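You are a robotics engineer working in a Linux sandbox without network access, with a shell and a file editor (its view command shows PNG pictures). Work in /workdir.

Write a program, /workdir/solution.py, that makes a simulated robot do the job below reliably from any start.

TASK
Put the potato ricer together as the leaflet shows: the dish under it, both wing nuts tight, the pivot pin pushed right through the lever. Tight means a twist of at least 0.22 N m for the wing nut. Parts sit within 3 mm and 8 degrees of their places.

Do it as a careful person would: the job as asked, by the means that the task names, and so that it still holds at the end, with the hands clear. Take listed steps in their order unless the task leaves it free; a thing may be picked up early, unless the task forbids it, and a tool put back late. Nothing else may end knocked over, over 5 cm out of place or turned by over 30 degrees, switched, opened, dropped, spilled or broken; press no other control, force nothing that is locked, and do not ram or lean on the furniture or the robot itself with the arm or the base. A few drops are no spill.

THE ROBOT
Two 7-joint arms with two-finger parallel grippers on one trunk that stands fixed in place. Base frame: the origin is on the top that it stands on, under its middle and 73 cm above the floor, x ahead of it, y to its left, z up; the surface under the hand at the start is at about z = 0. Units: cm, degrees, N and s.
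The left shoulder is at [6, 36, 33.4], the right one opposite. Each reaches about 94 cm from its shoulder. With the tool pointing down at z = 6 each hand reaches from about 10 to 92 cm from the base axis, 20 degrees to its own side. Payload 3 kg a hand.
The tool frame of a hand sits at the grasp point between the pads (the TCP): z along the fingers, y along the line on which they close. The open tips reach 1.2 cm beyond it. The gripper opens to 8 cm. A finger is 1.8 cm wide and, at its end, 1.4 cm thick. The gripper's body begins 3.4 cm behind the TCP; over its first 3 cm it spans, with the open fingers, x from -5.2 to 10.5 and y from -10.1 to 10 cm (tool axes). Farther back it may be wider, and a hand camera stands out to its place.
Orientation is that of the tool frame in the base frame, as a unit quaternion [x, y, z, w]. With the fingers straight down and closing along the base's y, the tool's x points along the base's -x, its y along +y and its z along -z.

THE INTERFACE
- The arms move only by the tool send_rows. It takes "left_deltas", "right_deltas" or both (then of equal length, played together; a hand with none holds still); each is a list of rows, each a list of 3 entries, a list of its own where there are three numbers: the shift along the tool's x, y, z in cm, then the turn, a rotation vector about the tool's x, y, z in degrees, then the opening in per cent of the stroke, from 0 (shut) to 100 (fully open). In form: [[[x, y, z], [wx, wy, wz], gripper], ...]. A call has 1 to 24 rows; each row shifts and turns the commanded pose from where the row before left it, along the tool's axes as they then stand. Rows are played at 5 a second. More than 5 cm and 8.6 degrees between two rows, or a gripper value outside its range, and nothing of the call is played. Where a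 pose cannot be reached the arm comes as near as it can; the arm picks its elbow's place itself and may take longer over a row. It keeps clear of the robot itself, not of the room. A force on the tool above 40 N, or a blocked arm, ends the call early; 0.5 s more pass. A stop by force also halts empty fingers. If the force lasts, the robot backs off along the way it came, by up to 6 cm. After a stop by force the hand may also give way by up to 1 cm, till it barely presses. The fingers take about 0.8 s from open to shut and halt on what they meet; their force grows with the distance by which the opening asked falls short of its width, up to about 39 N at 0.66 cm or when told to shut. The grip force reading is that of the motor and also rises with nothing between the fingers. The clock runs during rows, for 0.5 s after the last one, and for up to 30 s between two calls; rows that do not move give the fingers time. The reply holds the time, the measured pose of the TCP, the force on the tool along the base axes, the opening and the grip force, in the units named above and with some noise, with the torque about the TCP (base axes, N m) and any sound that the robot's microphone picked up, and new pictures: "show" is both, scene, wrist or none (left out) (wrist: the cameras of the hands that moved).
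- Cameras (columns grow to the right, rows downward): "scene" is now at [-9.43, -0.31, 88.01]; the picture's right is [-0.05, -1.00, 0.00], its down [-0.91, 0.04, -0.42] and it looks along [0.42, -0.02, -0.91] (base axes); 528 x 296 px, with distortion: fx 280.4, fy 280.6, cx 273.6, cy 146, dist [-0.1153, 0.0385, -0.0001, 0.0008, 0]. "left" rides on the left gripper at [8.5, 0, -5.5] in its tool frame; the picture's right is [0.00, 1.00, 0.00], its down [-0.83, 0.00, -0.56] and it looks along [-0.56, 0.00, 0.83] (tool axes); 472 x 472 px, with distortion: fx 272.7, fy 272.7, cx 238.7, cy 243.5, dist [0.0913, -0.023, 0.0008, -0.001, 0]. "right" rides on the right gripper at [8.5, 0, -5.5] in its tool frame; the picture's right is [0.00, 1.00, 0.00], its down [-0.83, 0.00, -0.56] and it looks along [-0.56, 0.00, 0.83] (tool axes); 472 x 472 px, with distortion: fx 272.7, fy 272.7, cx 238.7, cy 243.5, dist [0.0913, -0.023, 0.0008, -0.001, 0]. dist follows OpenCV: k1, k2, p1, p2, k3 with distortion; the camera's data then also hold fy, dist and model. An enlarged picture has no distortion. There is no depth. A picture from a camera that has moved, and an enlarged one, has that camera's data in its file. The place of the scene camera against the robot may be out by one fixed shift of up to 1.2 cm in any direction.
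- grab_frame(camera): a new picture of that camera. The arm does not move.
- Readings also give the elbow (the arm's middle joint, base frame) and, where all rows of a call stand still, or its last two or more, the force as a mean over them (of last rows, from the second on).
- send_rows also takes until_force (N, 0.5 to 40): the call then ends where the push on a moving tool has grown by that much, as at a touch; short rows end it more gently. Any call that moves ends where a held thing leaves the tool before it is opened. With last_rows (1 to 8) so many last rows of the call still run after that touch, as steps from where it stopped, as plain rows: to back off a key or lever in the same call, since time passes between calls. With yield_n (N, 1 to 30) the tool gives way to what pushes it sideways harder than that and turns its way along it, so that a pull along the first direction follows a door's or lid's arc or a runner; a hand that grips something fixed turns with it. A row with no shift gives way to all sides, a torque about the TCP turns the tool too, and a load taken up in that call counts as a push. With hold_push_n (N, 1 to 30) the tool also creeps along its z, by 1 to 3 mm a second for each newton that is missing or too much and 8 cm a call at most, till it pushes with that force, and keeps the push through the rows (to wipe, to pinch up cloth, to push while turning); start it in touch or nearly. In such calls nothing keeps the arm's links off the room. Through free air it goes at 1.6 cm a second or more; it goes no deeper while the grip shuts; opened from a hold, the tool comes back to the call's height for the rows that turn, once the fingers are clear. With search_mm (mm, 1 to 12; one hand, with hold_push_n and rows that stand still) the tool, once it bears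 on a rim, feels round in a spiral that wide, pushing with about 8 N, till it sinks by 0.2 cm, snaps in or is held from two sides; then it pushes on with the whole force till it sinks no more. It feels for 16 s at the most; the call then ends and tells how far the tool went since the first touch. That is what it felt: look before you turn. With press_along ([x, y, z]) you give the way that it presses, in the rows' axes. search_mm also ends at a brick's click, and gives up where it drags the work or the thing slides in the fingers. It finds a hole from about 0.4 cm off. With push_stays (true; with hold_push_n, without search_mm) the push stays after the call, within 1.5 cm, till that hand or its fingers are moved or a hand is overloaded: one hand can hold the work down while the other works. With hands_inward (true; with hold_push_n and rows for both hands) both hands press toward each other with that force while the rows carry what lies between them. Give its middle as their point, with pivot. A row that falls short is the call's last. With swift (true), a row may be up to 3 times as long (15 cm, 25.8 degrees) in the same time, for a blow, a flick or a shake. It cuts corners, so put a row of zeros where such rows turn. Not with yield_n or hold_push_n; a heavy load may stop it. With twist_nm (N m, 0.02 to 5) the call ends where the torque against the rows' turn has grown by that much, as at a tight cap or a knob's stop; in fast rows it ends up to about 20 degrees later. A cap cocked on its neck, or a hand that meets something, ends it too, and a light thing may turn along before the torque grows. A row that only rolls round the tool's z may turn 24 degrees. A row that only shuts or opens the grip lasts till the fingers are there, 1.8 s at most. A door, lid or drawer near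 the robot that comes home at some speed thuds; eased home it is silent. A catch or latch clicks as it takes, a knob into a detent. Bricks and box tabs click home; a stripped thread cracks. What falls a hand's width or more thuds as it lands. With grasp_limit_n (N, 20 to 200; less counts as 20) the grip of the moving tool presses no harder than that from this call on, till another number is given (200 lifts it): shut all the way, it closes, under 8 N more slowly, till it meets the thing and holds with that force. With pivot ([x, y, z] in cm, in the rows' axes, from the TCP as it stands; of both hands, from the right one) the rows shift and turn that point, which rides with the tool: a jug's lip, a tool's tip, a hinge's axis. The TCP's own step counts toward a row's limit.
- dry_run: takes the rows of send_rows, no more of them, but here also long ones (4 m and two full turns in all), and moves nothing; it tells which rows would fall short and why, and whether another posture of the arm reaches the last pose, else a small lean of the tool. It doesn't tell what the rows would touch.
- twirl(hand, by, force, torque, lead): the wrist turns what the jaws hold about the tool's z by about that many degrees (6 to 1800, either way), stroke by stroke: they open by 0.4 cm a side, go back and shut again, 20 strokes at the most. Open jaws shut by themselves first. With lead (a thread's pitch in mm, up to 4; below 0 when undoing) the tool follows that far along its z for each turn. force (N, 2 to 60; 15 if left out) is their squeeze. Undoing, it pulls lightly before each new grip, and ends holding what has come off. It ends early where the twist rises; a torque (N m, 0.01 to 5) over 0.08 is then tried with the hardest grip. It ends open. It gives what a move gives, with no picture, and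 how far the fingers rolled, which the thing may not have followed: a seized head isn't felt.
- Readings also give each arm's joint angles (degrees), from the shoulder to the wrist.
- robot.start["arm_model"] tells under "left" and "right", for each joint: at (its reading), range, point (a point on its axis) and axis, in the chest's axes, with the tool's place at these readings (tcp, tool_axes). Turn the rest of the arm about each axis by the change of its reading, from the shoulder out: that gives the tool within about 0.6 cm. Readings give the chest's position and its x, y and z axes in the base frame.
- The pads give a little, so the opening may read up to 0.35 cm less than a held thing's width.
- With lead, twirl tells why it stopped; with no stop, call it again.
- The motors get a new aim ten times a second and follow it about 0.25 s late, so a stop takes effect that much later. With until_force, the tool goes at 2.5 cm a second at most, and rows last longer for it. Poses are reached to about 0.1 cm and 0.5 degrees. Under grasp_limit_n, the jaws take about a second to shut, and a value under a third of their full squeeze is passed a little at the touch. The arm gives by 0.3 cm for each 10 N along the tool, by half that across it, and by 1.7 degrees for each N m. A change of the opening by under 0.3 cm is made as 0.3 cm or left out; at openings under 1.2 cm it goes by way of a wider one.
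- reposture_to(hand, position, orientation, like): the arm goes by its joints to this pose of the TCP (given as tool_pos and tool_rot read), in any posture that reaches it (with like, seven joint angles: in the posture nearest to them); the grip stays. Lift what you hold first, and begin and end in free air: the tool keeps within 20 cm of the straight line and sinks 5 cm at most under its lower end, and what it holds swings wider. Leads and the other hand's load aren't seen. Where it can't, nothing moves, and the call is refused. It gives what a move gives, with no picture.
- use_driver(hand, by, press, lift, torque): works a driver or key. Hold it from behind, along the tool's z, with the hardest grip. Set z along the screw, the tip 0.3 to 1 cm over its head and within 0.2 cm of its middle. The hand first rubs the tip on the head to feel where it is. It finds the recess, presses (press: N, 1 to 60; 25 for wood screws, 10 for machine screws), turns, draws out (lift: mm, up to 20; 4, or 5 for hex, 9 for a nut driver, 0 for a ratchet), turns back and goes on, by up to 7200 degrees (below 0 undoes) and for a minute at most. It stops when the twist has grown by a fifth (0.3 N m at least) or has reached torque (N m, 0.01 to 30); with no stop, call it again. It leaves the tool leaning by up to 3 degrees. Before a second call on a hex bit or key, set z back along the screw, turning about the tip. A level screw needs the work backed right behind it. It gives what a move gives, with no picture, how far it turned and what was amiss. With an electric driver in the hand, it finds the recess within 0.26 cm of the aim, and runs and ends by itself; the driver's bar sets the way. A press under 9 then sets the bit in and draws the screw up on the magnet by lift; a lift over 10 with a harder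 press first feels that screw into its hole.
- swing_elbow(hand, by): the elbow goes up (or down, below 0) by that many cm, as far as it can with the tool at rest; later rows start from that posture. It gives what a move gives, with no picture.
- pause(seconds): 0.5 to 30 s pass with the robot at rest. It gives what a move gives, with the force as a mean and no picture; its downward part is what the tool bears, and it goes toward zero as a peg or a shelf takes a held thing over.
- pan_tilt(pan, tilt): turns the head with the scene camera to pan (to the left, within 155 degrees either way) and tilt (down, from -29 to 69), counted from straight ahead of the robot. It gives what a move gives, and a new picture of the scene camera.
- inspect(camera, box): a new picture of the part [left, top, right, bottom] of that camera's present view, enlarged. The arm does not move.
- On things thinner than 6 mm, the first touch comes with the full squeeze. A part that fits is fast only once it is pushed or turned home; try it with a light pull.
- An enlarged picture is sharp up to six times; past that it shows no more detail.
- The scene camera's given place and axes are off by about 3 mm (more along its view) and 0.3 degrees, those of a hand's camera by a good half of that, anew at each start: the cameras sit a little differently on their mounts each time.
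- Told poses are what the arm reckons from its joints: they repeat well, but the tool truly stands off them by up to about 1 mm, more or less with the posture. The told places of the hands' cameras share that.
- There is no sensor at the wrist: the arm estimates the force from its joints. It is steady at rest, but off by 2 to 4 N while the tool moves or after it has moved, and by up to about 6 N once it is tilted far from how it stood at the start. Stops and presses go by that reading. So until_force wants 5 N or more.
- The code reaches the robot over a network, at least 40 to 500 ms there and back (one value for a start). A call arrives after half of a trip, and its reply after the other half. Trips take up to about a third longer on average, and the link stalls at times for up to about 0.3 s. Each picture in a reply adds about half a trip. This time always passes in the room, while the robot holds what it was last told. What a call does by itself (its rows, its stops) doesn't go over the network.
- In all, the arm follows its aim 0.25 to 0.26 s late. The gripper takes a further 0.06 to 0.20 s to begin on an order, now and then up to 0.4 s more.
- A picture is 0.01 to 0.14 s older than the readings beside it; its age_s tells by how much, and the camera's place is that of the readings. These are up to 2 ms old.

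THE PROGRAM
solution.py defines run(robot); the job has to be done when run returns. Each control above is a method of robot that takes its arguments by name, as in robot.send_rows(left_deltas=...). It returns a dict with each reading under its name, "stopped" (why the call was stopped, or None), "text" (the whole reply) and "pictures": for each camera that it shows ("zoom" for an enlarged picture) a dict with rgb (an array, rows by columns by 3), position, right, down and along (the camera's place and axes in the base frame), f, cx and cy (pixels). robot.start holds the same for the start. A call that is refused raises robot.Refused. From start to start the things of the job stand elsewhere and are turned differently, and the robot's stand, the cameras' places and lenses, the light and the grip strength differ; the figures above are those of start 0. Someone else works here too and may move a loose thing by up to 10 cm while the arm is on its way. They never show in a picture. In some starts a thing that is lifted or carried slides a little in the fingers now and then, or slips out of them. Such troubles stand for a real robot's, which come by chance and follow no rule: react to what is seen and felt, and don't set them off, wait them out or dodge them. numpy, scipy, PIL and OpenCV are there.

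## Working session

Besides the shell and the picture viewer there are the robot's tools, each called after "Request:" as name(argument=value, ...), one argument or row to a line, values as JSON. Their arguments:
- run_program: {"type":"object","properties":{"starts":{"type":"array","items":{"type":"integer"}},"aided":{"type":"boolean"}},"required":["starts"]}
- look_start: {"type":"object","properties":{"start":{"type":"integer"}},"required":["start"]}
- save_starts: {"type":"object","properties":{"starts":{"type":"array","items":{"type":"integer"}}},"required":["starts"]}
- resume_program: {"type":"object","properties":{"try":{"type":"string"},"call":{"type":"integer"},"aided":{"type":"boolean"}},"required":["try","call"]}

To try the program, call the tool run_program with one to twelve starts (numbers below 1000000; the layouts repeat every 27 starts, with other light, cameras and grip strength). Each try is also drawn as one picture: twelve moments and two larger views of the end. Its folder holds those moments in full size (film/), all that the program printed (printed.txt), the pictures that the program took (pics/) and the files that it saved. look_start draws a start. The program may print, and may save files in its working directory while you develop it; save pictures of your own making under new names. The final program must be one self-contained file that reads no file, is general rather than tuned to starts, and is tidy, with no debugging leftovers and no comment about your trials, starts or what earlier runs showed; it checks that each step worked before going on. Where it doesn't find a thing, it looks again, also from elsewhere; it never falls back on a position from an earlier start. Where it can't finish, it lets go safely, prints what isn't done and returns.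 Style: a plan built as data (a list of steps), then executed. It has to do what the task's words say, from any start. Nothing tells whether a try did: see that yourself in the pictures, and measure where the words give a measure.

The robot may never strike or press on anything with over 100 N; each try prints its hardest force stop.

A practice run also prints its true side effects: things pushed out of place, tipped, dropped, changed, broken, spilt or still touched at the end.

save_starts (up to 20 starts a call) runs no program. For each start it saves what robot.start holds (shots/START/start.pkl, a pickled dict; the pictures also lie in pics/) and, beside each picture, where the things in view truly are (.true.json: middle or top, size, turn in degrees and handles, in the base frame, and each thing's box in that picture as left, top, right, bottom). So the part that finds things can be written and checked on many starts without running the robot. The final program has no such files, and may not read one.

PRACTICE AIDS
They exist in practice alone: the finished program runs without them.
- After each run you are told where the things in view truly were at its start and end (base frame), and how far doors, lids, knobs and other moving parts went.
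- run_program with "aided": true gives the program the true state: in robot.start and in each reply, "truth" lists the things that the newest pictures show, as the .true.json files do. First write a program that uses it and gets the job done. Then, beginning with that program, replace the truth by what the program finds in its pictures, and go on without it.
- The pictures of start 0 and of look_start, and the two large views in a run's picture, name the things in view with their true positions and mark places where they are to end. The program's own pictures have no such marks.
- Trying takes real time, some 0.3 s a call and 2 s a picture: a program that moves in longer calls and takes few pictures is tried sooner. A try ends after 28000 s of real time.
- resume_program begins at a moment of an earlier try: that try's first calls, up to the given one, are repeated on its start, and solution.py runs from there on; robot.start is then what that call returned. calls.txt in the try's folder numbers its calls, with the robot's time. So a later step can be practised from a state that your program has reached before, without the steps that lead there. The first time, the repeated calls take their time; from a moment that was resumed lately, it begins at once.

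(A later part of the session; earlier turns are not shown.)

```bash
cd /workdir && ls -la dev dev/src && wc -l dev/src/* && cat dev/build.sh && cat dev/src/a_geometry.py dev/src/b_models.py
```

```text
dev:
total 120
drwxr-xr-x 3 agent agent 4096 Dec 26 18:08 .
drwxr-xr-x 9 agent agent 4096 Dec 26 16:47 ..
-rw-r--r-- 1 agent agent 4622 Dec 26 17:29 L.py
-rw-r--r-- 1 agent agent  105 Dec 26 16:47 build.sh
-rw-r--r-- 1 agent agent 3086 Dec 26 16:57 d1.py
-rw-r--r-- 1 agent agent 2551 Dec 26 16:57 d2.py
-rw-r--r-- 1 agent agent 1303 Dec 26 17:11 d3.py
-rw-r--r-- 1 agent agent  903 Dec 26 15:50 e1.py
-rw-r--r-- 1 agent agent 1757 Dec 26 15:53 e2.py
-rw-r--r-- 1 agent agent 1555 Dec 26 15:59 e3.py
-rw-r--r-- 1 agent agent 1386 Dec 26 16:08 e4.py
-rw-r--r-- 1 agent agent 1282 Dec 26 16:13 e5.py
-rw-r--r-- 1 agent agent  623 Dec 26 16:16 e6.py
-rw-r--r-- 1 agent agent  550 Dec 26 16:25 e7.py
-rw-r--r-- 1 agent agent 1018 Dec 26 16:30 e8.py
-rw-r--r-- 1 agent agent  578 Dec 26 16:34 e9.py
-rw-r--r-- 1 agent agent 1659 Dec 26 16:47 fake.py
-rw-r--r-- 1 agent agent 1895 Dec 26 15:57 kin0.py
-rw-r--r-- 1 agent agent  172 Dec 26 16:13 last.sh
-rw-r--r-- 1 agent agent 1243 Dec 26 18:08 layouts.py
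-rw-r--r-- 1 agent agent 1868 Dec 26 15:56 meas.py
-rw-r--r-- 1 agent agent  521 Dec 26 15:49 mont.py
-rw-r--r-- 1 agent agent 2335 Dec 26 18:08 plansim.py
-rw-r--r-- 1 agent agent 3378 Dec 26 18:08 rec.py
drwxr-xr-x 2 agent agent 4096 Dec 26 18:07 src
-rw-r--r-- 1 agent agent 1247 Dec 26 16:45 t1.py
-rw-r--r-- 1 agent agent 2355 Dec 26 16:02 x_asm.py
-rw-r--r-- 1 agent agent 2720 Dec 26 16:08 x_lib.py
-rw-r--r-- 1 agent agent 1090 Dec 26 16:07 x_more.py

dev/src:
total 108
drwxr-xr-x 2 agent agent  4096 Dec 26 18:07 .
drwxr-xr-x 3 agent agent  4096 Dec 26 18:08 ..
-rw-r--r-- 1 agent agent  9780 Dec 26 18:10 a_geometry.py
-rw-r--r-- 1 agent agent  3849 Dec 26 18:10 b_models.py
-rw-r--r-- 1 agent agent  4838 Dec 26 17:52 c_arm.py
-rw-r--r-- 1 agent agent 11996 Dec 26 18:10 d_space.py
-rw-r--r-- 1 agent agent 12247 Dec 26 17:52 e_view.py
-rw-r--r-- 1 agent agent  6623 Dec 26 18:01 f_find.py
-rw-r--r-- 1 agent agent  7053 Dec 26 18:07 g_robot.py
-rw-r--r-- 1 agent agent  7499 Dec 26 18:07 h_eyes.py
-rw-r--r-- 1 agent agent  8363 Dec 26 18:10 i_hands.py
-rw-r--r-- 1 agent agent 14258 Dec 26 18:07 j_job.py
  249 dev/src/a_geometry.py
   64 dev/src/b_models.py
   97 dev/src/c_arm.py
  256 dev/src/d_space.py
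  210 dev/src/e_view.py
  118 dev/src/f_find.py
  160 dev/src/g_robot.py
  144 dev/src/h_eyes.py
  164 dev/src/i_hands.py
  285 dev/src/j_job.py
 1747 total
cd /workdir; cat dev/src/*.py "$@" > solution.py; python3 -m py_compile solution.py && wc -l solution.py
"""Assemble the potato ricer. Lengths are in cm, angles in degrees, poses are 4 x 4 matrices."""
import contextlib
import copy
import functools
import itertools
from collections import namedtuple

import cv2
import numpy as np
from scipy.sparse.csgraph import dijkstra
from scipy.spatial import cKDTree
from scipy.spatial.transform import Rotation

X, Y, Z = np.eye(3)


class Trouble(Exception):
    """A step did not go as planned."""


# ---------------------------------------------------------------- poses

def rotation(axis, degrees):
    """Rotation matrices about one axis, for an angle or an array of angles."""
    angle = np.radians(degrees)[..., None, None]
    cross = np.cross(np.eye(3), axis)
    return np.eye(3) + np.sin(angle) * cross + (1 - np.cos(angle)) * (cross @ cross)


def frame(position=(0, 0, 0), axes=np.eye(3)):
    pose = np.eye(4)
    pose[:3, :3], pose[:3, 3] = axes, position
    return pose


def shift(x=0.0, y=0.0, z=0.0):
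    return frame((x, y, z))


def turn(axis, degrees):
    return frame(axes=rotation(axis, degrees))


def flat(x, y, yaw=0.0, z=0.0):
    """An upright pose."""
    return frame((x, y, z), rotation(Z, yaw))


def twist(step):
    """The pose for a shift and a rotation vector."""
    return frame(step[:3], Rotation.from_rotvec(step[3:], degrees=True).as_matrix())


def untwist(pose):
    return np.r_[pose[:3, 3], Rotation.from_matrix(pose[:3, :3]).as_rotvec(degrees=True)]


def inverse(pose):
    return frame(-pose[:3, :3].T @ pose[:3, 3], pose[:3, :3].T)


def carry(pose, points):
    return points @ pose[:3, :3].T + pose[:3, 3]


def yaw_of(pose):
    return np.degrees(np.arctan2(pose[1, 0], pose[0, 0]))


def level(pose):
    """The upright pose on the table that lies under a pose."""
    return flat(pose[0, 3], pose[1, 3], yaw_of(pose))


def tilt_of(pose):
    return np.degrees(np.arccos(np.clip(pose[2, 2], -1, 1)))


def length(vectors):
    return np.linalg.norm(vectors, axis=-1)


def unit(vectors):
    return vectors / np.maximum(length(vectors), 1e-9)[..., None]


def apart(first, second):
    """Distance and angle between two poses."""
    step = untwist(inverse(first) @ second)
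    return length(step[:3]), length(step[3:])


def between(first, second, share):
    return first @ twist(untwist(inverse(first) @ second) * share)


def spaced(low, high, step):
    """The middles of equal pieces, each no longer than step."""
    count = max(1, int(np.ceil(abs(high - low) / step)))
    return low + (np.arange(count) + 0.5) * (high - low) / count


def grid(*ranges):
    return np.stack(np.meshgrid(*ranges, indexing="ij"), -1).reshape(-1, len(ranges))


def segment(start, end, step):
    """Points along a straight edge, each with the edge's direction."""
    start, end = np.asarray(start, float), np.asarray(end, float)
    size = max(length(end - start), 1e-9)
    points = start + spaced(0, size, step)[:, None] * (end - start) / size
    return np.hstack([points, np.broadcast_to((end - start) / size, points.shape)])


def circle(radius, height, step):
    angle = spaced(0, 2 * np.pi, min(step / radius, 0.5))
    cos, sin, zero = np.cos(angle), np.sin(angle), 0 * angle
    return np.stack([radius * cos, radius * sin, zero + height, -sin, cos, zero], -1)


def clip_rays(start, way, normals, limits):
    """The stretch of each ray start + t * way, t in 0..1, that lies behind all the planes."""
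    rate = way @ normals.T
    rate = np.where(np.abs(rate) < 1e-9, 1e-9, rate)
    cut = (limits - start @ normals.T) / rate
    return (np.where(rate < 0, cut, 0).max(-1).clip(0), np.where(rate > 0, cut, 1).min(-1).clip(None, 1))


# ---------------------------------------------------------------- shapes

class Prism:
    """A convex outline, counter-clockwise, drawn out along z."""

    def __init__(self, outline, bottom, top, paint, pose=np.eye(4)):
        self.corners = np.array(outline, float)
        self.bottom, self.top, self.paint, self.pose = bottom, top, paint, pose
        sides = unit(np.roll(self.corners, -1, 0) - self.corners)
        walls = np.c_[sides[:, 1], -sides[:, 0], 0 * sides[:, 0]]
        self.normals = np.vstack([walls, Z, -Z])
        self.limits = np.r_[(walls[:, :2] * self.corners).sum(1), top, -bottom]

    def edges(self, eye, step):
        found = []
        for (x, y), (u, v) in zip(self.corners, np.roll(self.corners, -1, 0)):
            found += [segment((x, y, z), (u, v, z), step) for z in (self.bottom, self.top)]
            found.append(segment((x, y, self.bottom), (x, y, self.top), step))
        return np.vstack(found)

    def hit(self, start, way, grow):
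        first, last = clip_rays(start, way, self.normals, self.limits + grow)
        return first <= last

    def skin(self, step):
        low, high = self.corners.min(0), self.corners.max(0)
        cap = grid(spaced(low[0], high[0], step), spaced(low[1], high[1], step), [self.top])
        rim = self.edges(None, step)[:, :3]
        rim = rim[rim[:, 2] == self.top]
        walls = [rim - Z * drop for drop in spaced(0, self.top - self.bottom, step)]
        return np.vstack([cap[self.hit(cap, 0 * cap, 0.01)], rim] + walls)


class Tube:
    """A cylinder about z, hollow if it has an inner radius, widening by flare for each cm up."""

    def __init__(self, inner, outer, bottom, top, paint, pose=np.eye(4), flare=0.0):
        self.inner, self.outer, self.bottom, self.top = inner, outer, bottom, top
        self.paint, self.pose, self.flare = paint, pose, flare

    def widening(self, z):
        return self.flare * (z - self.bottom)

    def edges(self, eye, step):
        found = [circle(radius + self.widening(z), z, step)
                 for radius in {self.inner, self.outer} - {0} for z in (self.bottom, self.top)]
        share = (self.outer + self.widening(eye[2])) / max(length(eye[:2]), 1e-6)
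        for side in (-1, 1) if abs(share) < 1 else ():
            angle = np.arctan2(eye[1], eye[0]) + side * np.arccos(share)
            ray = np.array([np.cos(angle), np.sin(angle), 0])
            ends = [ray * (self.outer + self.widening(z)) + Z * z for z in (self.bottom, self.top)]
            found.append(segment(*ends, step))
        return np.vstack(found)

    def hit(self, start, way, grow):
        first, last = clip_rays(start, way, np.array([Z, -Z]), np.array([self.top, -self.bottom]) + grow)
        nearest = -(start * way)[:, :2].sum(1) / np.maximum((way[:, :2] ** 2).sum(1), 1e-9)
        points = start + np.array([first, last, np.clip(nearest, first, last)])[..., None] * way
        radius = length(points[..., :2]) - self.widening(points[..., 2])
        return ((first <= last) & (radius.min(0) <= self.outer + grow)
                & (radius.max(0) >= (self.inner - grow if self.inner else 0)))

    def skin(self, step):
        rings = [(self.outer + self.widening(z), z) for z in spaced(self.bottom, self.top, step)]
        rings += [(radius + self.widening(self.top), self.top) for radius in spaced(self.inner, self.outer, step)]
        return np.vstack([circle(radius, z, step)[:, :3] for radius, z in rings])


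def block(xs, ys, zs, paint=None, pose=np.eye(4)):
    return Prism([(xs[0], ys[0]), (xs[1], ys[0]), (xs[1], ys[1]), (xs[0], ys[1])], *zs, paint, pose)


def octagon(width, bottom, top, paint, pose=np.eye(4)):
    angle = np.radians(22.5 + 45 * np.arange(8))
    return Prism(np.c_[np.cos(angle), np.sin(angle)] * width / 2 / np.cos(angle[0]), bottom, top, paint, pose)


def touches(shapes, start, way, grow):
    """Which of the rays start + t * way, t in 0..1, meet one of the shapes, grown by grow."""
    met = np.zeros(len(start), bool)
    for shape in shapes:
        met |= shape.hit(carry(inverse(shape.pose), start), way @ shape.pose[:3, :3], grow)
    return met


class Model:
    """The shapes of a part in its own frame, and the rims of its holes as (radius, pose)."""

    def __init__(self, shapes, holes=(), symmetry=1):
        self.shapes, self.holes, self.symmetry = shapes, holes, symmetry
        skins = [carry(shape.pose, shape.skin(0.7)) for shape in shapes]
        self.cloud = np.vstack(skins)
        self.paints = np.repeat([shape.paint for shape in shapes], [len(skin) for skin in skins])
        self.low, self.high = self.cloud.min(0), self.cloud.max(0)
        self.middle = (self.low + self.high) / 2
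        self.radius = length(self.cloud[:, :2]).max()
        around = grid(*[spaced(-self.radius - 2, self.radius + 2, max(0.7, self.radius / 8))] * 2, [0])
        gaps = cKDTree(self.cloud * (1, 1, 0)).query(around)[0]
        self.surroundings = around[(gaps > 1.2) & (gaps < 2.2)]

    def moved(self, pose, symmetry=1):
        """The same part, described in another frame."""
        shapes = [copy.copy(shape) for shape in self.shapes]
        for shape in shapes:
            shape.pose = pose @ shape.pose
        return Model(shapes, [(radius, pose @ rim) for radius, rim in self.holes], symmetry)

    def edges(self, eye, step):
        """Points and directions of the edges that can be seen from eye."""
        found = [(pose, circle(radius, 0, step), ()) for radius, pose in self.holes]
        found += [(shape.pose, shape.edges(carry(inverse(shape.pose), eye), step),
                   [other for other in self.shapes if other is not shape]) for shape in self.shapes]
        points, directions = [], []
        for pose, edge, others in found:
            where = carry(pose, edge[:, :3])
            bare = ~touches(others, where, 0 * where, 0.015)
            points.append(where[bare])
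            directions.append(edge[bare, 3:] @ pose[:3, :3].T)
        points, directions = np.vstack(points), np.vstack(directions)
        seen = ~touches(self.shapes, points, eye - points, -0.02)
        return points[seen], directions[seen]


# ---------------------------------------------------------------- the kit

POST = 7.0
SHOULDER_HEIGHT = 15.8
STUD_HEIGHT = 18.4
POSTS = [shift(-POST), shift(POST)]
ALONG_X = turn(Y, 90)
PIVOT = shift(0, 5.1, 3.7)
LEVER_EYE = shift(0, 9.05, 0.9)
WING = [(0.62, 1), (0.9, 0), (1.8, 0.75), (1.8, 1.7), (1.55, 2), (1.15, 2)]

MODELS = {
    "stand": Model(
        [block((-9.42, 9.42), (-5.67, 5.67), (0.08, 1.42), "red"), Tube(4.2, 4.55, 1.42, 1.8, "red")]
        + [Tube(0, 0.6, 1.42, SHOULDER_HEIGHT, "steel", post) for post in POSTS]
        + [Tube(0, 0.37, SHOULDER_HEIGHT, STUD_HEIGHT - 0.1, "steel", post) for post in POSTS], symmetry=2),
    "dish": Model([Tube(3.6, 3.85, 0, 4.3, "blue", flare=0.267), Tube(0, 3.8, 0, 0.5, "blue")],
                  [(3.53, shift(z=0.5))], symmetry=0),
    "spacer": Model([Tube(0.68, 1.17, 0, 5.47, "black")], symmetry=0),
    "cradle": Model(
        [Tube(4.1, 4.77, 0, 0.97, "red"), Tube(3.42, 4.2, 0, 0.3, "red")]
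        + [Tube(0.68, 1.38, 0, 0.97, "red", post) for post in POSTS]
        + [block(xs, (-0.98, 0.98), (0, 0.97), "red") for xs in ((-6, -4.6), (4.6, 6))], symmetry=2),
    "sieve": Model([Tube(3.72, 3.99, 0, 1.97, "steel"), Tube(0, 3.9, 0, 0.3, "steel")], symmetry=0),
    "barrel": Model([Tube(3.37, 3.63, 0, 5.97, "steel")], symmetry=0),
    "plunger": Model([Tube(0, 3.27, 0, 1, "white"), Tube(0, 0.6, 1, 10.7, "steel"),
                      Tube(0, 0.38, 10.7, 10.9, "steel")], symmetry=0),
    "bridge": Model(
        [block((-8.5, 8.5), (-1.29, 1.29), (0, 1), "red"), block((-1.17, 1.17), (-5.7, 6.4), (0, 1), "red"),
         block((-1.17, 1.17), (-5.7, -4.5), (1, 2.8), "red"), block((-1.17, 1.17), (4.2, 6.4), (1, 2.8), "red"),
         block((-1.17, 1.17), (6.07, 6.4), (2.8, 3.6), "red"),
         Tube(0.45, 1.1, 0.45, 1.17, "red", PIVOT @ ALONG_X), Tube(0, 1.1, -1.45, -0.45, "red", PIVOT @ ALONG_X)]
        + [block(xs, (-5.7, -4.5), (2.8, 4.1), "red") for xs in ((-1.17, -0.45), (0.45, 1.17))],
        [(0.68, shift(z=1))] + [(0.46, post @ shift(z=1)) for post in POSTS]),
    "nut": Model([Tube(0.43, 0.92, 0, 1, "steel")]
                 + [Prism(WING, -0.24, 0.24, "steel", turn(Z, yaw) @ turn(X, 90)) for yaw in (0, 180)], symmetry=2),
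    "lever": Model([block((-1.2, 1.2), (-9.85, -3.3), (0, 1.8), "black"),
                    block((-0.4, 0.4), (-3.3, 8.5), (0, 1.8), "steel"),
                    Tube(0.45, 0.9, -0.4, 0.4, "steel", LEVER_EYE @ ALONG_X)]),
    "pin": Model([octagon(2, 0, 2.2, "brass", shift(z=1) @ ALONG_X),
                  Tube(0, 0.385, -2.3, 0, "steel", shift(z=1) @ ALONG_X)]),
    "leaflet": Model([block((-21, 21), (0, 30.5), (0, 0.3), "print", turn(X, 60))]),
}

POST_TOP = [Tube(0, 0.6, 10, SHOULDER_HEIGHT, "steel"), Tube(0, 0.37, SHOULDER_HEIGHT, STUD_HEIGHT - 0.1, "steel")]
MODELS["post"] = Model(POST_TOP, symmetry=0)
MODELS["posts"] = Model([shape for post in POSTS for shape in MODELS["post"].moved(post).shapes], symmetry=2)

# Where the fingers close on each part, the best grip first: the turn about z, the point after that turn, the lean
# about x, the width that the fingers meet along y, and their opening before.
GRIPS = {
    "dish": [(0, (0, 4.72, 3.7), -14, 0.45, 2.5)],
    "spacer": [(0, (0, 0, 5.1), 0, 2.32, 4.4)],
    "cradle": [(yaw, (0, 4.1, 1.35), 0, 1.2, 3.2) for yaw in (0, -25, 25, -50, 50)],
    "sieve": [(0, (0, 3.85, 2.1), 0, 0.33, 2.0)],
    "barrel": [(0, (0, 3.5, 5.4), 0, 0.35, 2.0)],
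    "plunger": [(0, (0, 0, 10), 0, 1.15, 3.4)],
    "bridge": [(90, (-2.8, 0, 1.35), 0, 2.32, 4.2)] + [(0, (x, 0, 1.35), 0, 2.58, 4.4) for x in (-4.3, 4.3)],
    "nut": [(0, (0, 0, 1.35), 0, 1.8, 4.4), (90, (0, 0, 1.35), 0, 3.6, 5.4)],
    "lever": [(90, (1.0, 0, 1.5), 0, 0.78, 3.0), (90, (-5, 0, 1.5), 0, 2.4, 4.4)],
    "pin": [(0, (1.3, 0, 1.35), 0, 2.0, 4.0), (90, (0, 0.1, 1.35), 0, 4.6, 6.4)],
}
```

```bash
cd /workdir && cat dev/src/c_arm.py dev/src/d_space.py
```

```text
# ---------------------------------------------------------------- the arms' geometry

SIDES = ("left", "right")
MIRROR = {"left": np.array([1.0, -1.0, 1.0]), "right": np.ones(3)}
SHOULDER = np.array([6.0, -36.0, 33.4])
UPPER_ARM = np.array([8.25, 0, 31.6])
FOREARM = np.array([-8.25, 0, 38.4])
WRIST = np.array([-8.8, 0, 20.7])
JOINT_LOW = np.array([-164, -99, -164, 6, -164, -33, -209.0])
JOINT_HIGH = np.array([164, 99, 164, 174, 164, 179, 119.0])
FULL_OPENING = 8.0
DOWN = turn(Y, 180)
MOUNT = frame((8.5, 0, -5.5), np.array([[0, 1, 0], [-0.8268, 0, -0.5625], [-0.5625, 0, 0.8268]]).T)

# Balls that cover each link, as (x, y, z, radius) in the link's frame.
LINK_BALLS = [np.array(balls, float) for balls in (
    [(0, 0, -30, 10), (0, 0, -21, 7.5), (0, 0, -11, 7.5), (0, -6.5, -2, 7), (0, 6.5, -2, 7)],
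    [(0, -3, 8, 7), (0, 3, 8, 7), (0, 0, 17, 6.5)],
    [(-5, -2, -7, 7), (-5, 2, -7, 7), (0, -5.5, 0, 6.5), (0, 5.5, 0, 6.5)],
    [(-6, -2, 5, 7), (-6, 2, 5, 7), (-8.25, 0, 14, 6.5)],
    [(0, -2, -17, 6.5), (0, 2, -17, 6.5), (0, -6, -9, 5.5), (0, 6, -9, 5.5), (0, -7, 0, 5.5), (0, 7, 0, 5.5)],
    [(0, 0, 0, 6), (-8.8, 0, -2, 6), (-8.8, 0, 5, 5.5)],
    [(0, -6, -7, 5.5), (0, 6, -7, 5.5), (0, 0, -7, 6), (8.5, 0, -7, 3), (0, -3.5, -1, 4), (0, 3.5, -1, 4)])]
BALL_RADII = np.vstack(LINK_BALLS)[:, 3]
COLUMN, LIMB, FOREARM_BALLS = slice(0, 8), slice(8, -6), slice(15, -6)
HAND_BOXES = [((-2.1, 2.1), (-10.2, 10.2), (-5, -3.4)), ((-3.2, 3.2), (-10.3, 10.3), (-10.5, -5)),
              ((-5.3, 0), (-1.8, 1.8), (-8, -4.3)), ((7.6, 10.9), (-1.5, 1.5), (-8.2, -4.7)),
              ((3, 8.5), (-1.2, 1.2), (-10, -6.3)), ((-4.5, 4.5), (-4.5, 4.5), (-17, -10.5)),
              ((-2.5, 2.5), (-10, 10), (-15.7, -11.3))]
FINGER_BOXES = [(0.95, 1.45, (-0.7, 1.2)), (1.05, 2.0, (-1.5, -0.7)), (1.1, 2.7, (-3.4, -1.5))]
MAST = np.array([(0, 0, 0, 5), (-4, 0, 6, 4), (4, 0, 6, 4), (-4, 0, 11, 4), (4, 0, 11, 4)]
                + [(0, 0, z, 3) for z in range(15, 80, 3)] + [(-4, 0, 88, 11)], float)
ARM_FEET = np.array([(-1, -35, 0, 12), (-1, 35, 0, 12)], float)


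def finger_boxes(opening):
    return [((-half, half), sorted((side * opening / 2, side * (opening / 2 + thick))), zs)
            for side in (-1, 1) for half, thick, zs in FINGER_BOXES]


def link_frames(joints):
    """Origins and axes of the seven links of a right arm; the last is the tool frame."""
    axes = list(itertools.accumulate(
        (rotation(axis, joints[..., index]) for index, axis in enumerate((Z, Y, Z, Y, Z, Y, Z))), np.matmul))
    elbow = SHOULDER + axes[2] @ UPPER_ARM
    wrist = elbow + axes[3] @ FOREARM
    shoulder = np.broadcast_to(SHOULDER, elbow.shape)
    return [shoulder, shoulder, elbow, elbow, wrist, wrist, wrist + axes[5] @ WRIST], axes


def mirrored(side, pose):
    signs = np.r_[MIRROR[side], 1]
    return pose * signs * signs[:, None]


def tool_pose(side, joints):
    origins, axes = link_frames(joints)
    return mirrored(side, frame(origins[-1], axes[-1]))


def ball_centres(side, joints):
    return MIRROR[side] * np.concatenate(
        [origin[..., None, :] + balls[:, :3] @ np.swapaxes(axes, -1, -2)
         for origin, axes, balls in zip(*link_frames(joints), LINK_BALLS)], -2)


def joint_margin(joints):
    return np.minimum(joints - JOINT_LOW, JOINT_HIGH - joints).min(-1)


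def postures(side, pose, rolls=np.arange(-207.0, 119, 3)):
    """All the postures that reach a pose, sampled over the angle of the last joint."""
    pose = mirrored(side, pose)
    hand = pose[:3, :3] @ rotation(Z, -rolls)
    span = np.einsum("nij,ni->nj", hand, SHOULDER - pose[:3, 3] + hand @ WRIST)
    upper, fore = length(UPPER_ARM), length(FOREARM)
    cosine = (length(span) ** 2 - upper ** 2 - fore ** 2) / (2 * upper * fore)
    bend = np.degrees(np.arccos(cosine.clip(-1, 1)) + np.arctan2(UPPER_ARM[0], UPPER_ARM[2])
                      - np.arctan2(FOREARM[0], FOREARM[2]))
    back = -(FOREARM + UPPER_ARM @ rotation(Y, bend))
    sine = -span[:, 1] / back[:, 0]
    possible = (np.abs(cosine) < 1) & (np.abs(sine) <= 1)
    found = []
    for flip, lean in itertools.product((1, -1), repeat=2):
        cos = flip * np.sqrt(1 - sine.clip(-1, 1) ** 2)
        spin = np.degrees(np.arctan2(sine, cos))
        pitch = np.degrees(np.arctan2(back[:, 0] * cos, back[:, 2]) - np.arctan2(span[:, 0], span[:, 2]))
        pitch = (pitch + 90) % 360 - 90
        arm = hand @ rotation(Y, -pitch) @ rotation(Z, -spin) @ rotation(Y, -bend)
        first = np.degrees([np.arctan2(lean * arm[:, 1, 2], lean * arm[:, 0, 2]),
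                            lean * np.arccos(arm[:, 2, 2].clip(-1, 1)),
                            np.arctan2(lean * arm[:, 2, 1], -lean * arm[:, 2, 0])])
        found.append(np.c_[first.T, bend, spin, pitch, rolls][possible])
    found = np.vstack(found)
    return found[joint_margin(found) > 0]


# ---------------------------------------------------------------- room to move

REST = np.array([0.3, -71.5, -13.2, 132.7, -6, 132.5, 20.4])
HAND_MARGIN = 0.35
ARM_MARGIN = 1.5
ROUTE_MARGIN = 3.0
JOINT_MARGIN = 7.0
WALL_BEHIND_LEAFLET = 18.0
CLEAR_HEIGHT = 25.0

Way = namedtuple("Way", "cost poses posture")


def cheapest(options):
    return min(filter(None, options), key=lambda option: option.cost, default=None)


class Thing:
    """A part of the kit, and where it was last seen or put."""

    def __init__(self, name, pose, model=None):
        self.name, self.model, self.pose = name, model or MODELS[name], pose
        self.fitted = self.lost = False

    def cloud(self):
        return carry(self.pose, self.model.cloud)

    def alike(self, pose):
        """The poses in which the part is placed just as it is in this one."""
        return [pose @ turn(Z, yaw) for yaw in range(0, 360, 360 // (self.model.symmetry or 18))]

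    def nearest(self, pose, to):
        """Of the poses that are like this one, the one nearest to another."""
        yaw = yaw_of(inverse(pose) @ to)
        period = 360 / (self.model.symmetry or 3600)
        return pose @ turn(Z, period * round(yaw / period))


class Room:
    """What is known of the table and of the arms."""

    def __init__(self):
        self.things = []
        self.clutter = self.unusable = np.zeros((0, 3))
        self.joints = {}

    def named(self, name):
        return [thing for thing in self.things if thing.name == name]

    @property
    def stand(self):
        return self.named("stand")[0]

    def put(self, thing, pose):
        """Note where a part is; what was taken for clutter there was the part itself."""
        thing.pose, thing.lost = pose, False
        self.clutter = self.clutter[cKDTree(thing.cloud()[:, :2]).query(self.clutter[:, :2])[0] > 2.2]

    def move_stand(self, change):
        for thing in self.things:
            if thing.fitted or thing.name == "stand":
                thing.pose = change @ thing.pose

    def loose(self):
        return [thing for thing in self.things if thing.name in GRIPS and not thing.fitted]

    def present(self, *but):
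        return [thing for thing in self.things if not thing.lost and thing not in but]

    def wall_gap(self, points):
        """The wall is taken to stand close behind the leaflet."""
        gaps = [WALL_BEHIND_LEAFLET - carry(inverse(leaflet.pose), points)[..., 1]
                for leaflet in self.named("leaflet")]
        return gaps[0] if gaps else np.full(points.shape[:-1], np.inf)

    def screens(self, eye):
        """Balls that cover what of the robot may hide something from a camera."""
        balls = np.vstack([MAST[:14], ARM_FEET] + [np.c_[ball_centres(side, self.joints[side]), BALL_RADII] for side in SIDES])
        return balls[length(balls[:, :3] - eye) > balls[:, 3] + 12]


def other(side):
    return SIDES[1 - SIDES.index(side)]


def ball_gap(centres, radii, others, other_radii):
    return (length(centres[..., :, None, :] - others[..., None, :, :]) - radii[:, None] - other_radii).min((-1, -2))


def corners(boxes):
    return np.array([corner for box in boxes for corner in itertools.product(*box)])


def box_gap(boxes, points):
    """Distance from each point to the nearest of some axis-parallel boxes."""
    boxes = np.array(boxes)
    return length(np.maximum(boxes[..., 0] - points[:, None], points[:, None] - boxes[..., 1]).clip(0)).min(1)


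class Space:
    """The room that one arm has while the other one rests, or stays where it is."""

    def __init__(self, room, side, skip=(), other_rests=True):
        self.room, self.side = room, side
        self.points = np.vstack([room.clutter, MAST[:1, :3]]
                                + [thing.cloud() for thing in room.present(*skip)])
        self.tree = cKDTree(self.points)
        joints = REST if other_rests else room.joints[other(side)]
        self.balls = np.vstack([MAST, np.c_[ball_centres(other(side), joints), BALL_RADII]])

    def point_gap(self, points):
        """Distance of points from the table, the wall and the things."""
        things = self.tree.query(points, distance_upper_bound=16)[0]
        return np.minimum(things, np.minimum(points[..., 2], self.room.wall_gap(points)))

    def hand_gap(self, pose, opening):
        boxes = HAND_BOXES + finger_boxes(opening)
        body = carry(pose, corners(HAND_BOXES))
        near = self.points[self.tree.query_ball_point(carry(pose, -6 * Z), 19)]
        robot = box_gap(boxes, carry(inverse(pose), self.balls[:, :3])) - self.balls[:, 3]
        return min(box_gap(boxes, carry(inverse(pose), near)).min(initial=5), robot.min() - 1,
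                   body[:, 2].min(), self.room.wall_gap(body).min())

    def arm_gap(self, joints, whole=False):
        """Room left in each posture for the arm, or for the whole of arm and hand."""
        centres = ball_centres(self.side, joints)
        free, far = (slice(8, None), slice(15, None)) if whole else (LIMB, FOREARM_BALLS)
        room = (self.point_gap(centres[..., free, :]) - BALL_RADII[free]).min(-1)
        robot = ball_gap(centres[..., free, :], BALL_RADII[free], self.balls[:, :3], self.balls[:, 3])
        own = ball_gap(centres[..., far, :], BALL_RADII[far], centres[..., COLUMN, :], BALL_RADII[COLUMN])
        return np.minimum(room, np.minimum(robot, own + ARM_MARGIN))

    def own_hand_gap(self, pose, joints):
        """Room between the hand and its own arm's column, in each posture."""
        column = carry(inverse(pose), ball_centres(self.side, joints)[:, COLUMN].reshape(-1, 3))
        return (box_gap(HAND_BOXES, column).reshape(len(joints), -1) - BALL_RADII[COLUMN]).min(1)

    def follow(self, poses, opening, near=None):
        """The best way to go through tool poses in straight lines, or None."""
        chain, margin = [], np.inf
        for pose in poses:
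            found = postures(self.side, pose)
            found = found[joint_margin(found) > JOINT_MARGIN]
            if not len(found):
                return None
            if chain:
                jumps = length(chain[-1][:, None] - found)
                found = found[jumps.argmin(1)]
                size, angle = apart(poses[len(chain) - 1], pose)
                margin = np.where(jumps.min(1) < 20 + 5 * size + 1.5 * angle, margin, 0)
            chain.append(found)
            margin = np.minimum(margin, joint_margin(found))
        hand = min(self.hand_gap(pose, opening) for pose in poses)
        if hand < HAND_MARGIN:
            return None
        elbow = link_frames(chain[0])[0][2][:, 2]
        cost = (np.clip(30 - margin, 0, None) ** 2 / 25 + np.clip(52 - elbow, 0, None) / 2
                + np.abs(chain[0][:, [0, 2, 4]]).sum(1) / 30 + 4 * np.clip(1.5 - hand, 0, None) ** 2)
        if near is not None:
            cost = cost + np.abs(chain[0] - near).max(1) / 30
        keep = [index for index in np.argsort(cost)[:24] if margin[index] > JOINT_MARGIN]
        if not keep:
            return None
        gap = np.min([np.minimum(self.arm_gap(found[keep]), self.own_hand_gap(pose, found[keep]))
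                      for pose, found in zip(poses, chain)], 0)
        cost = np.where(gap > ARM_MARGIN, cost[keep] + np.clip(6 - gap, 0, None) ** 2 / 2, np.inf)
        return Way(cost.min(), poses, chain[0][keep[cost.argmin()]]) if np.isfinite(cost.min()) else None

    def from_above(self, ends, hover, opening):
        """The best way down to one of some tool poses, by way of a pose that much higher; or None."""
        ways = []
        for end in ends:
            poses = [shift(z=hover) @ end, end]
            way = self.follow(poses, opening, self.room.joints[self.side])
            if way:
                higher = shift(z=max(hover + 3, CLEAR_HEIGHT - end[2, 3])) @ end
                ways += [way._replace(cost=way.cost + 5),
                         self.follow([higher] + poses, opening, self.room.joints[self.side])]
        return cheapest(ways)

    def sweep_gap(self, joints, load):
        """Room left in each posture for the arm, the hand and the points of what it holds."""
        gap = self.arm_gap(joints, whole=True)
        if len(load):
            origins, axes = link_frames(joints)
            local = load * MIRROR[self.side]
            held = (origins[-1][:, None] + local @ np.swapaxes(axes[-1], 1, 2)) * MIRROR[self.side]
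            column = ball_centres(self.side, joints)[:, COLUMN]
            none = np.zeros(len(load))
            gap = np.minimum.reduce([gap, self.point_gap(held).min(1), ball_gap(held, none, column, BALL_RADII[COLUMN]),
                                     ball_gap(held, none, self.balls[:, :3], self.balls[:, 3])])
        return gap

    def leg_is_clear(self, start, end, load):
        """Whether the joints can go straight from start to end, the tool staying near its own straight line."""
        travel = np.abs(end - start).max()
        share = np.linspace(0, 1, 3 + int(travel / 5))
        joints = start + share[:, None] * (end - start)
        tool = link_frames(joints)[0][-1]
        straying = length(tool - tool[0] - share[:, None] * (tool[-1] - tool[0])).max()
        if straying > 16 or tool[:, 2].min() < min(tool[0, 2], tool[-1, 2]) - 3.5:
            return False
        gap = self.sweep_gap(joints, load)
        wanted = np.minimum(ROUTE_MARGIN, np.minimum(gap[0] + share * travel / 15,
                                                     gap[-1] + (1 - share) * travel / 15) - 0.3)
        return bool((gap >= wanted).all())

    def waypoints(self, start, end, load):
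        """Postures in free air that lie roughly between two others."""
        found = [REST]
        base = SHOULDER * MIRROR[self.side]
        for share, rise, pull in itertools.product((0, 0.33, 0.67, 1), (0, 10, 20), (0, 0.4, 0.8)):
            joints = start + share * (end - start)
            pose = tool_pose(self.side, joints)
            out = (pose[:3, 3] - base) * (1, 1, 0)
            options = postures(self.side, frame(unit(out) * (45 - length(out)) * pull + rise * Z) @ pose)
            options = options[joint_margin(options) > JOINT_MARGIN]
            if len(options):
                found.append(options[length(options - joints).argmin()])
        found += [joints + share * (REST - joints) for joints in (start, end, (start + end) / 2) for share in (0.3, 0.6)]
        return np.array(found)

    def shortest(self, nodes, load):
        """The way from the first posture to the second, by way of the others, with the least travel; or None."""
        price = np.abs(nodes[:, None] - nodes).max(-1) + 40
        clear = set()
        for _ in range(600):
            before = dijkstra(price, indices=0, return_predecessors=True)[1]
            if before[1] < 0:
                break
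            path = [1]
            while path[0]:
                path.insert(0, before[path[0]])
            legs = list(zip(path, path[1:]))
            for leg in legs[-1:] + legs[:-1]:
                if leg not in clear and not self.leg_is_clear(*nodes[list(leg)], load):
                    price[leg] = np.inf
                    break
                clear.add(leg)
            else:
                return nodes[path[1:]]
        return None

    def route(self, start, end, load):
        """The postures by way of which the arm gets from start to end."""
        chance = np.random.default_rng(int(np.abs(start).sum() * 10))
        usual = self.waypoints(start, end, load)
        for extra in (0, 30, 60, 60):
            strays = [joints + chance.normal(0, spread, (extra, 7)) for joints in (start, end) for spread in (8, 22)]
            nodes = np.vstack([usual] + strays)
            nodes = nodes[(joint_margin(nodes) > JOINT_MARGIN) & (self.sweep_gap(nodes, load) > ROUTE_MARGIN)]
            found = self.shortest(np.vstack([start, end, nodes]), load)
            if found is not None:
                return found
        raise Trouble(f"no free way for the {self.side} arm")
```

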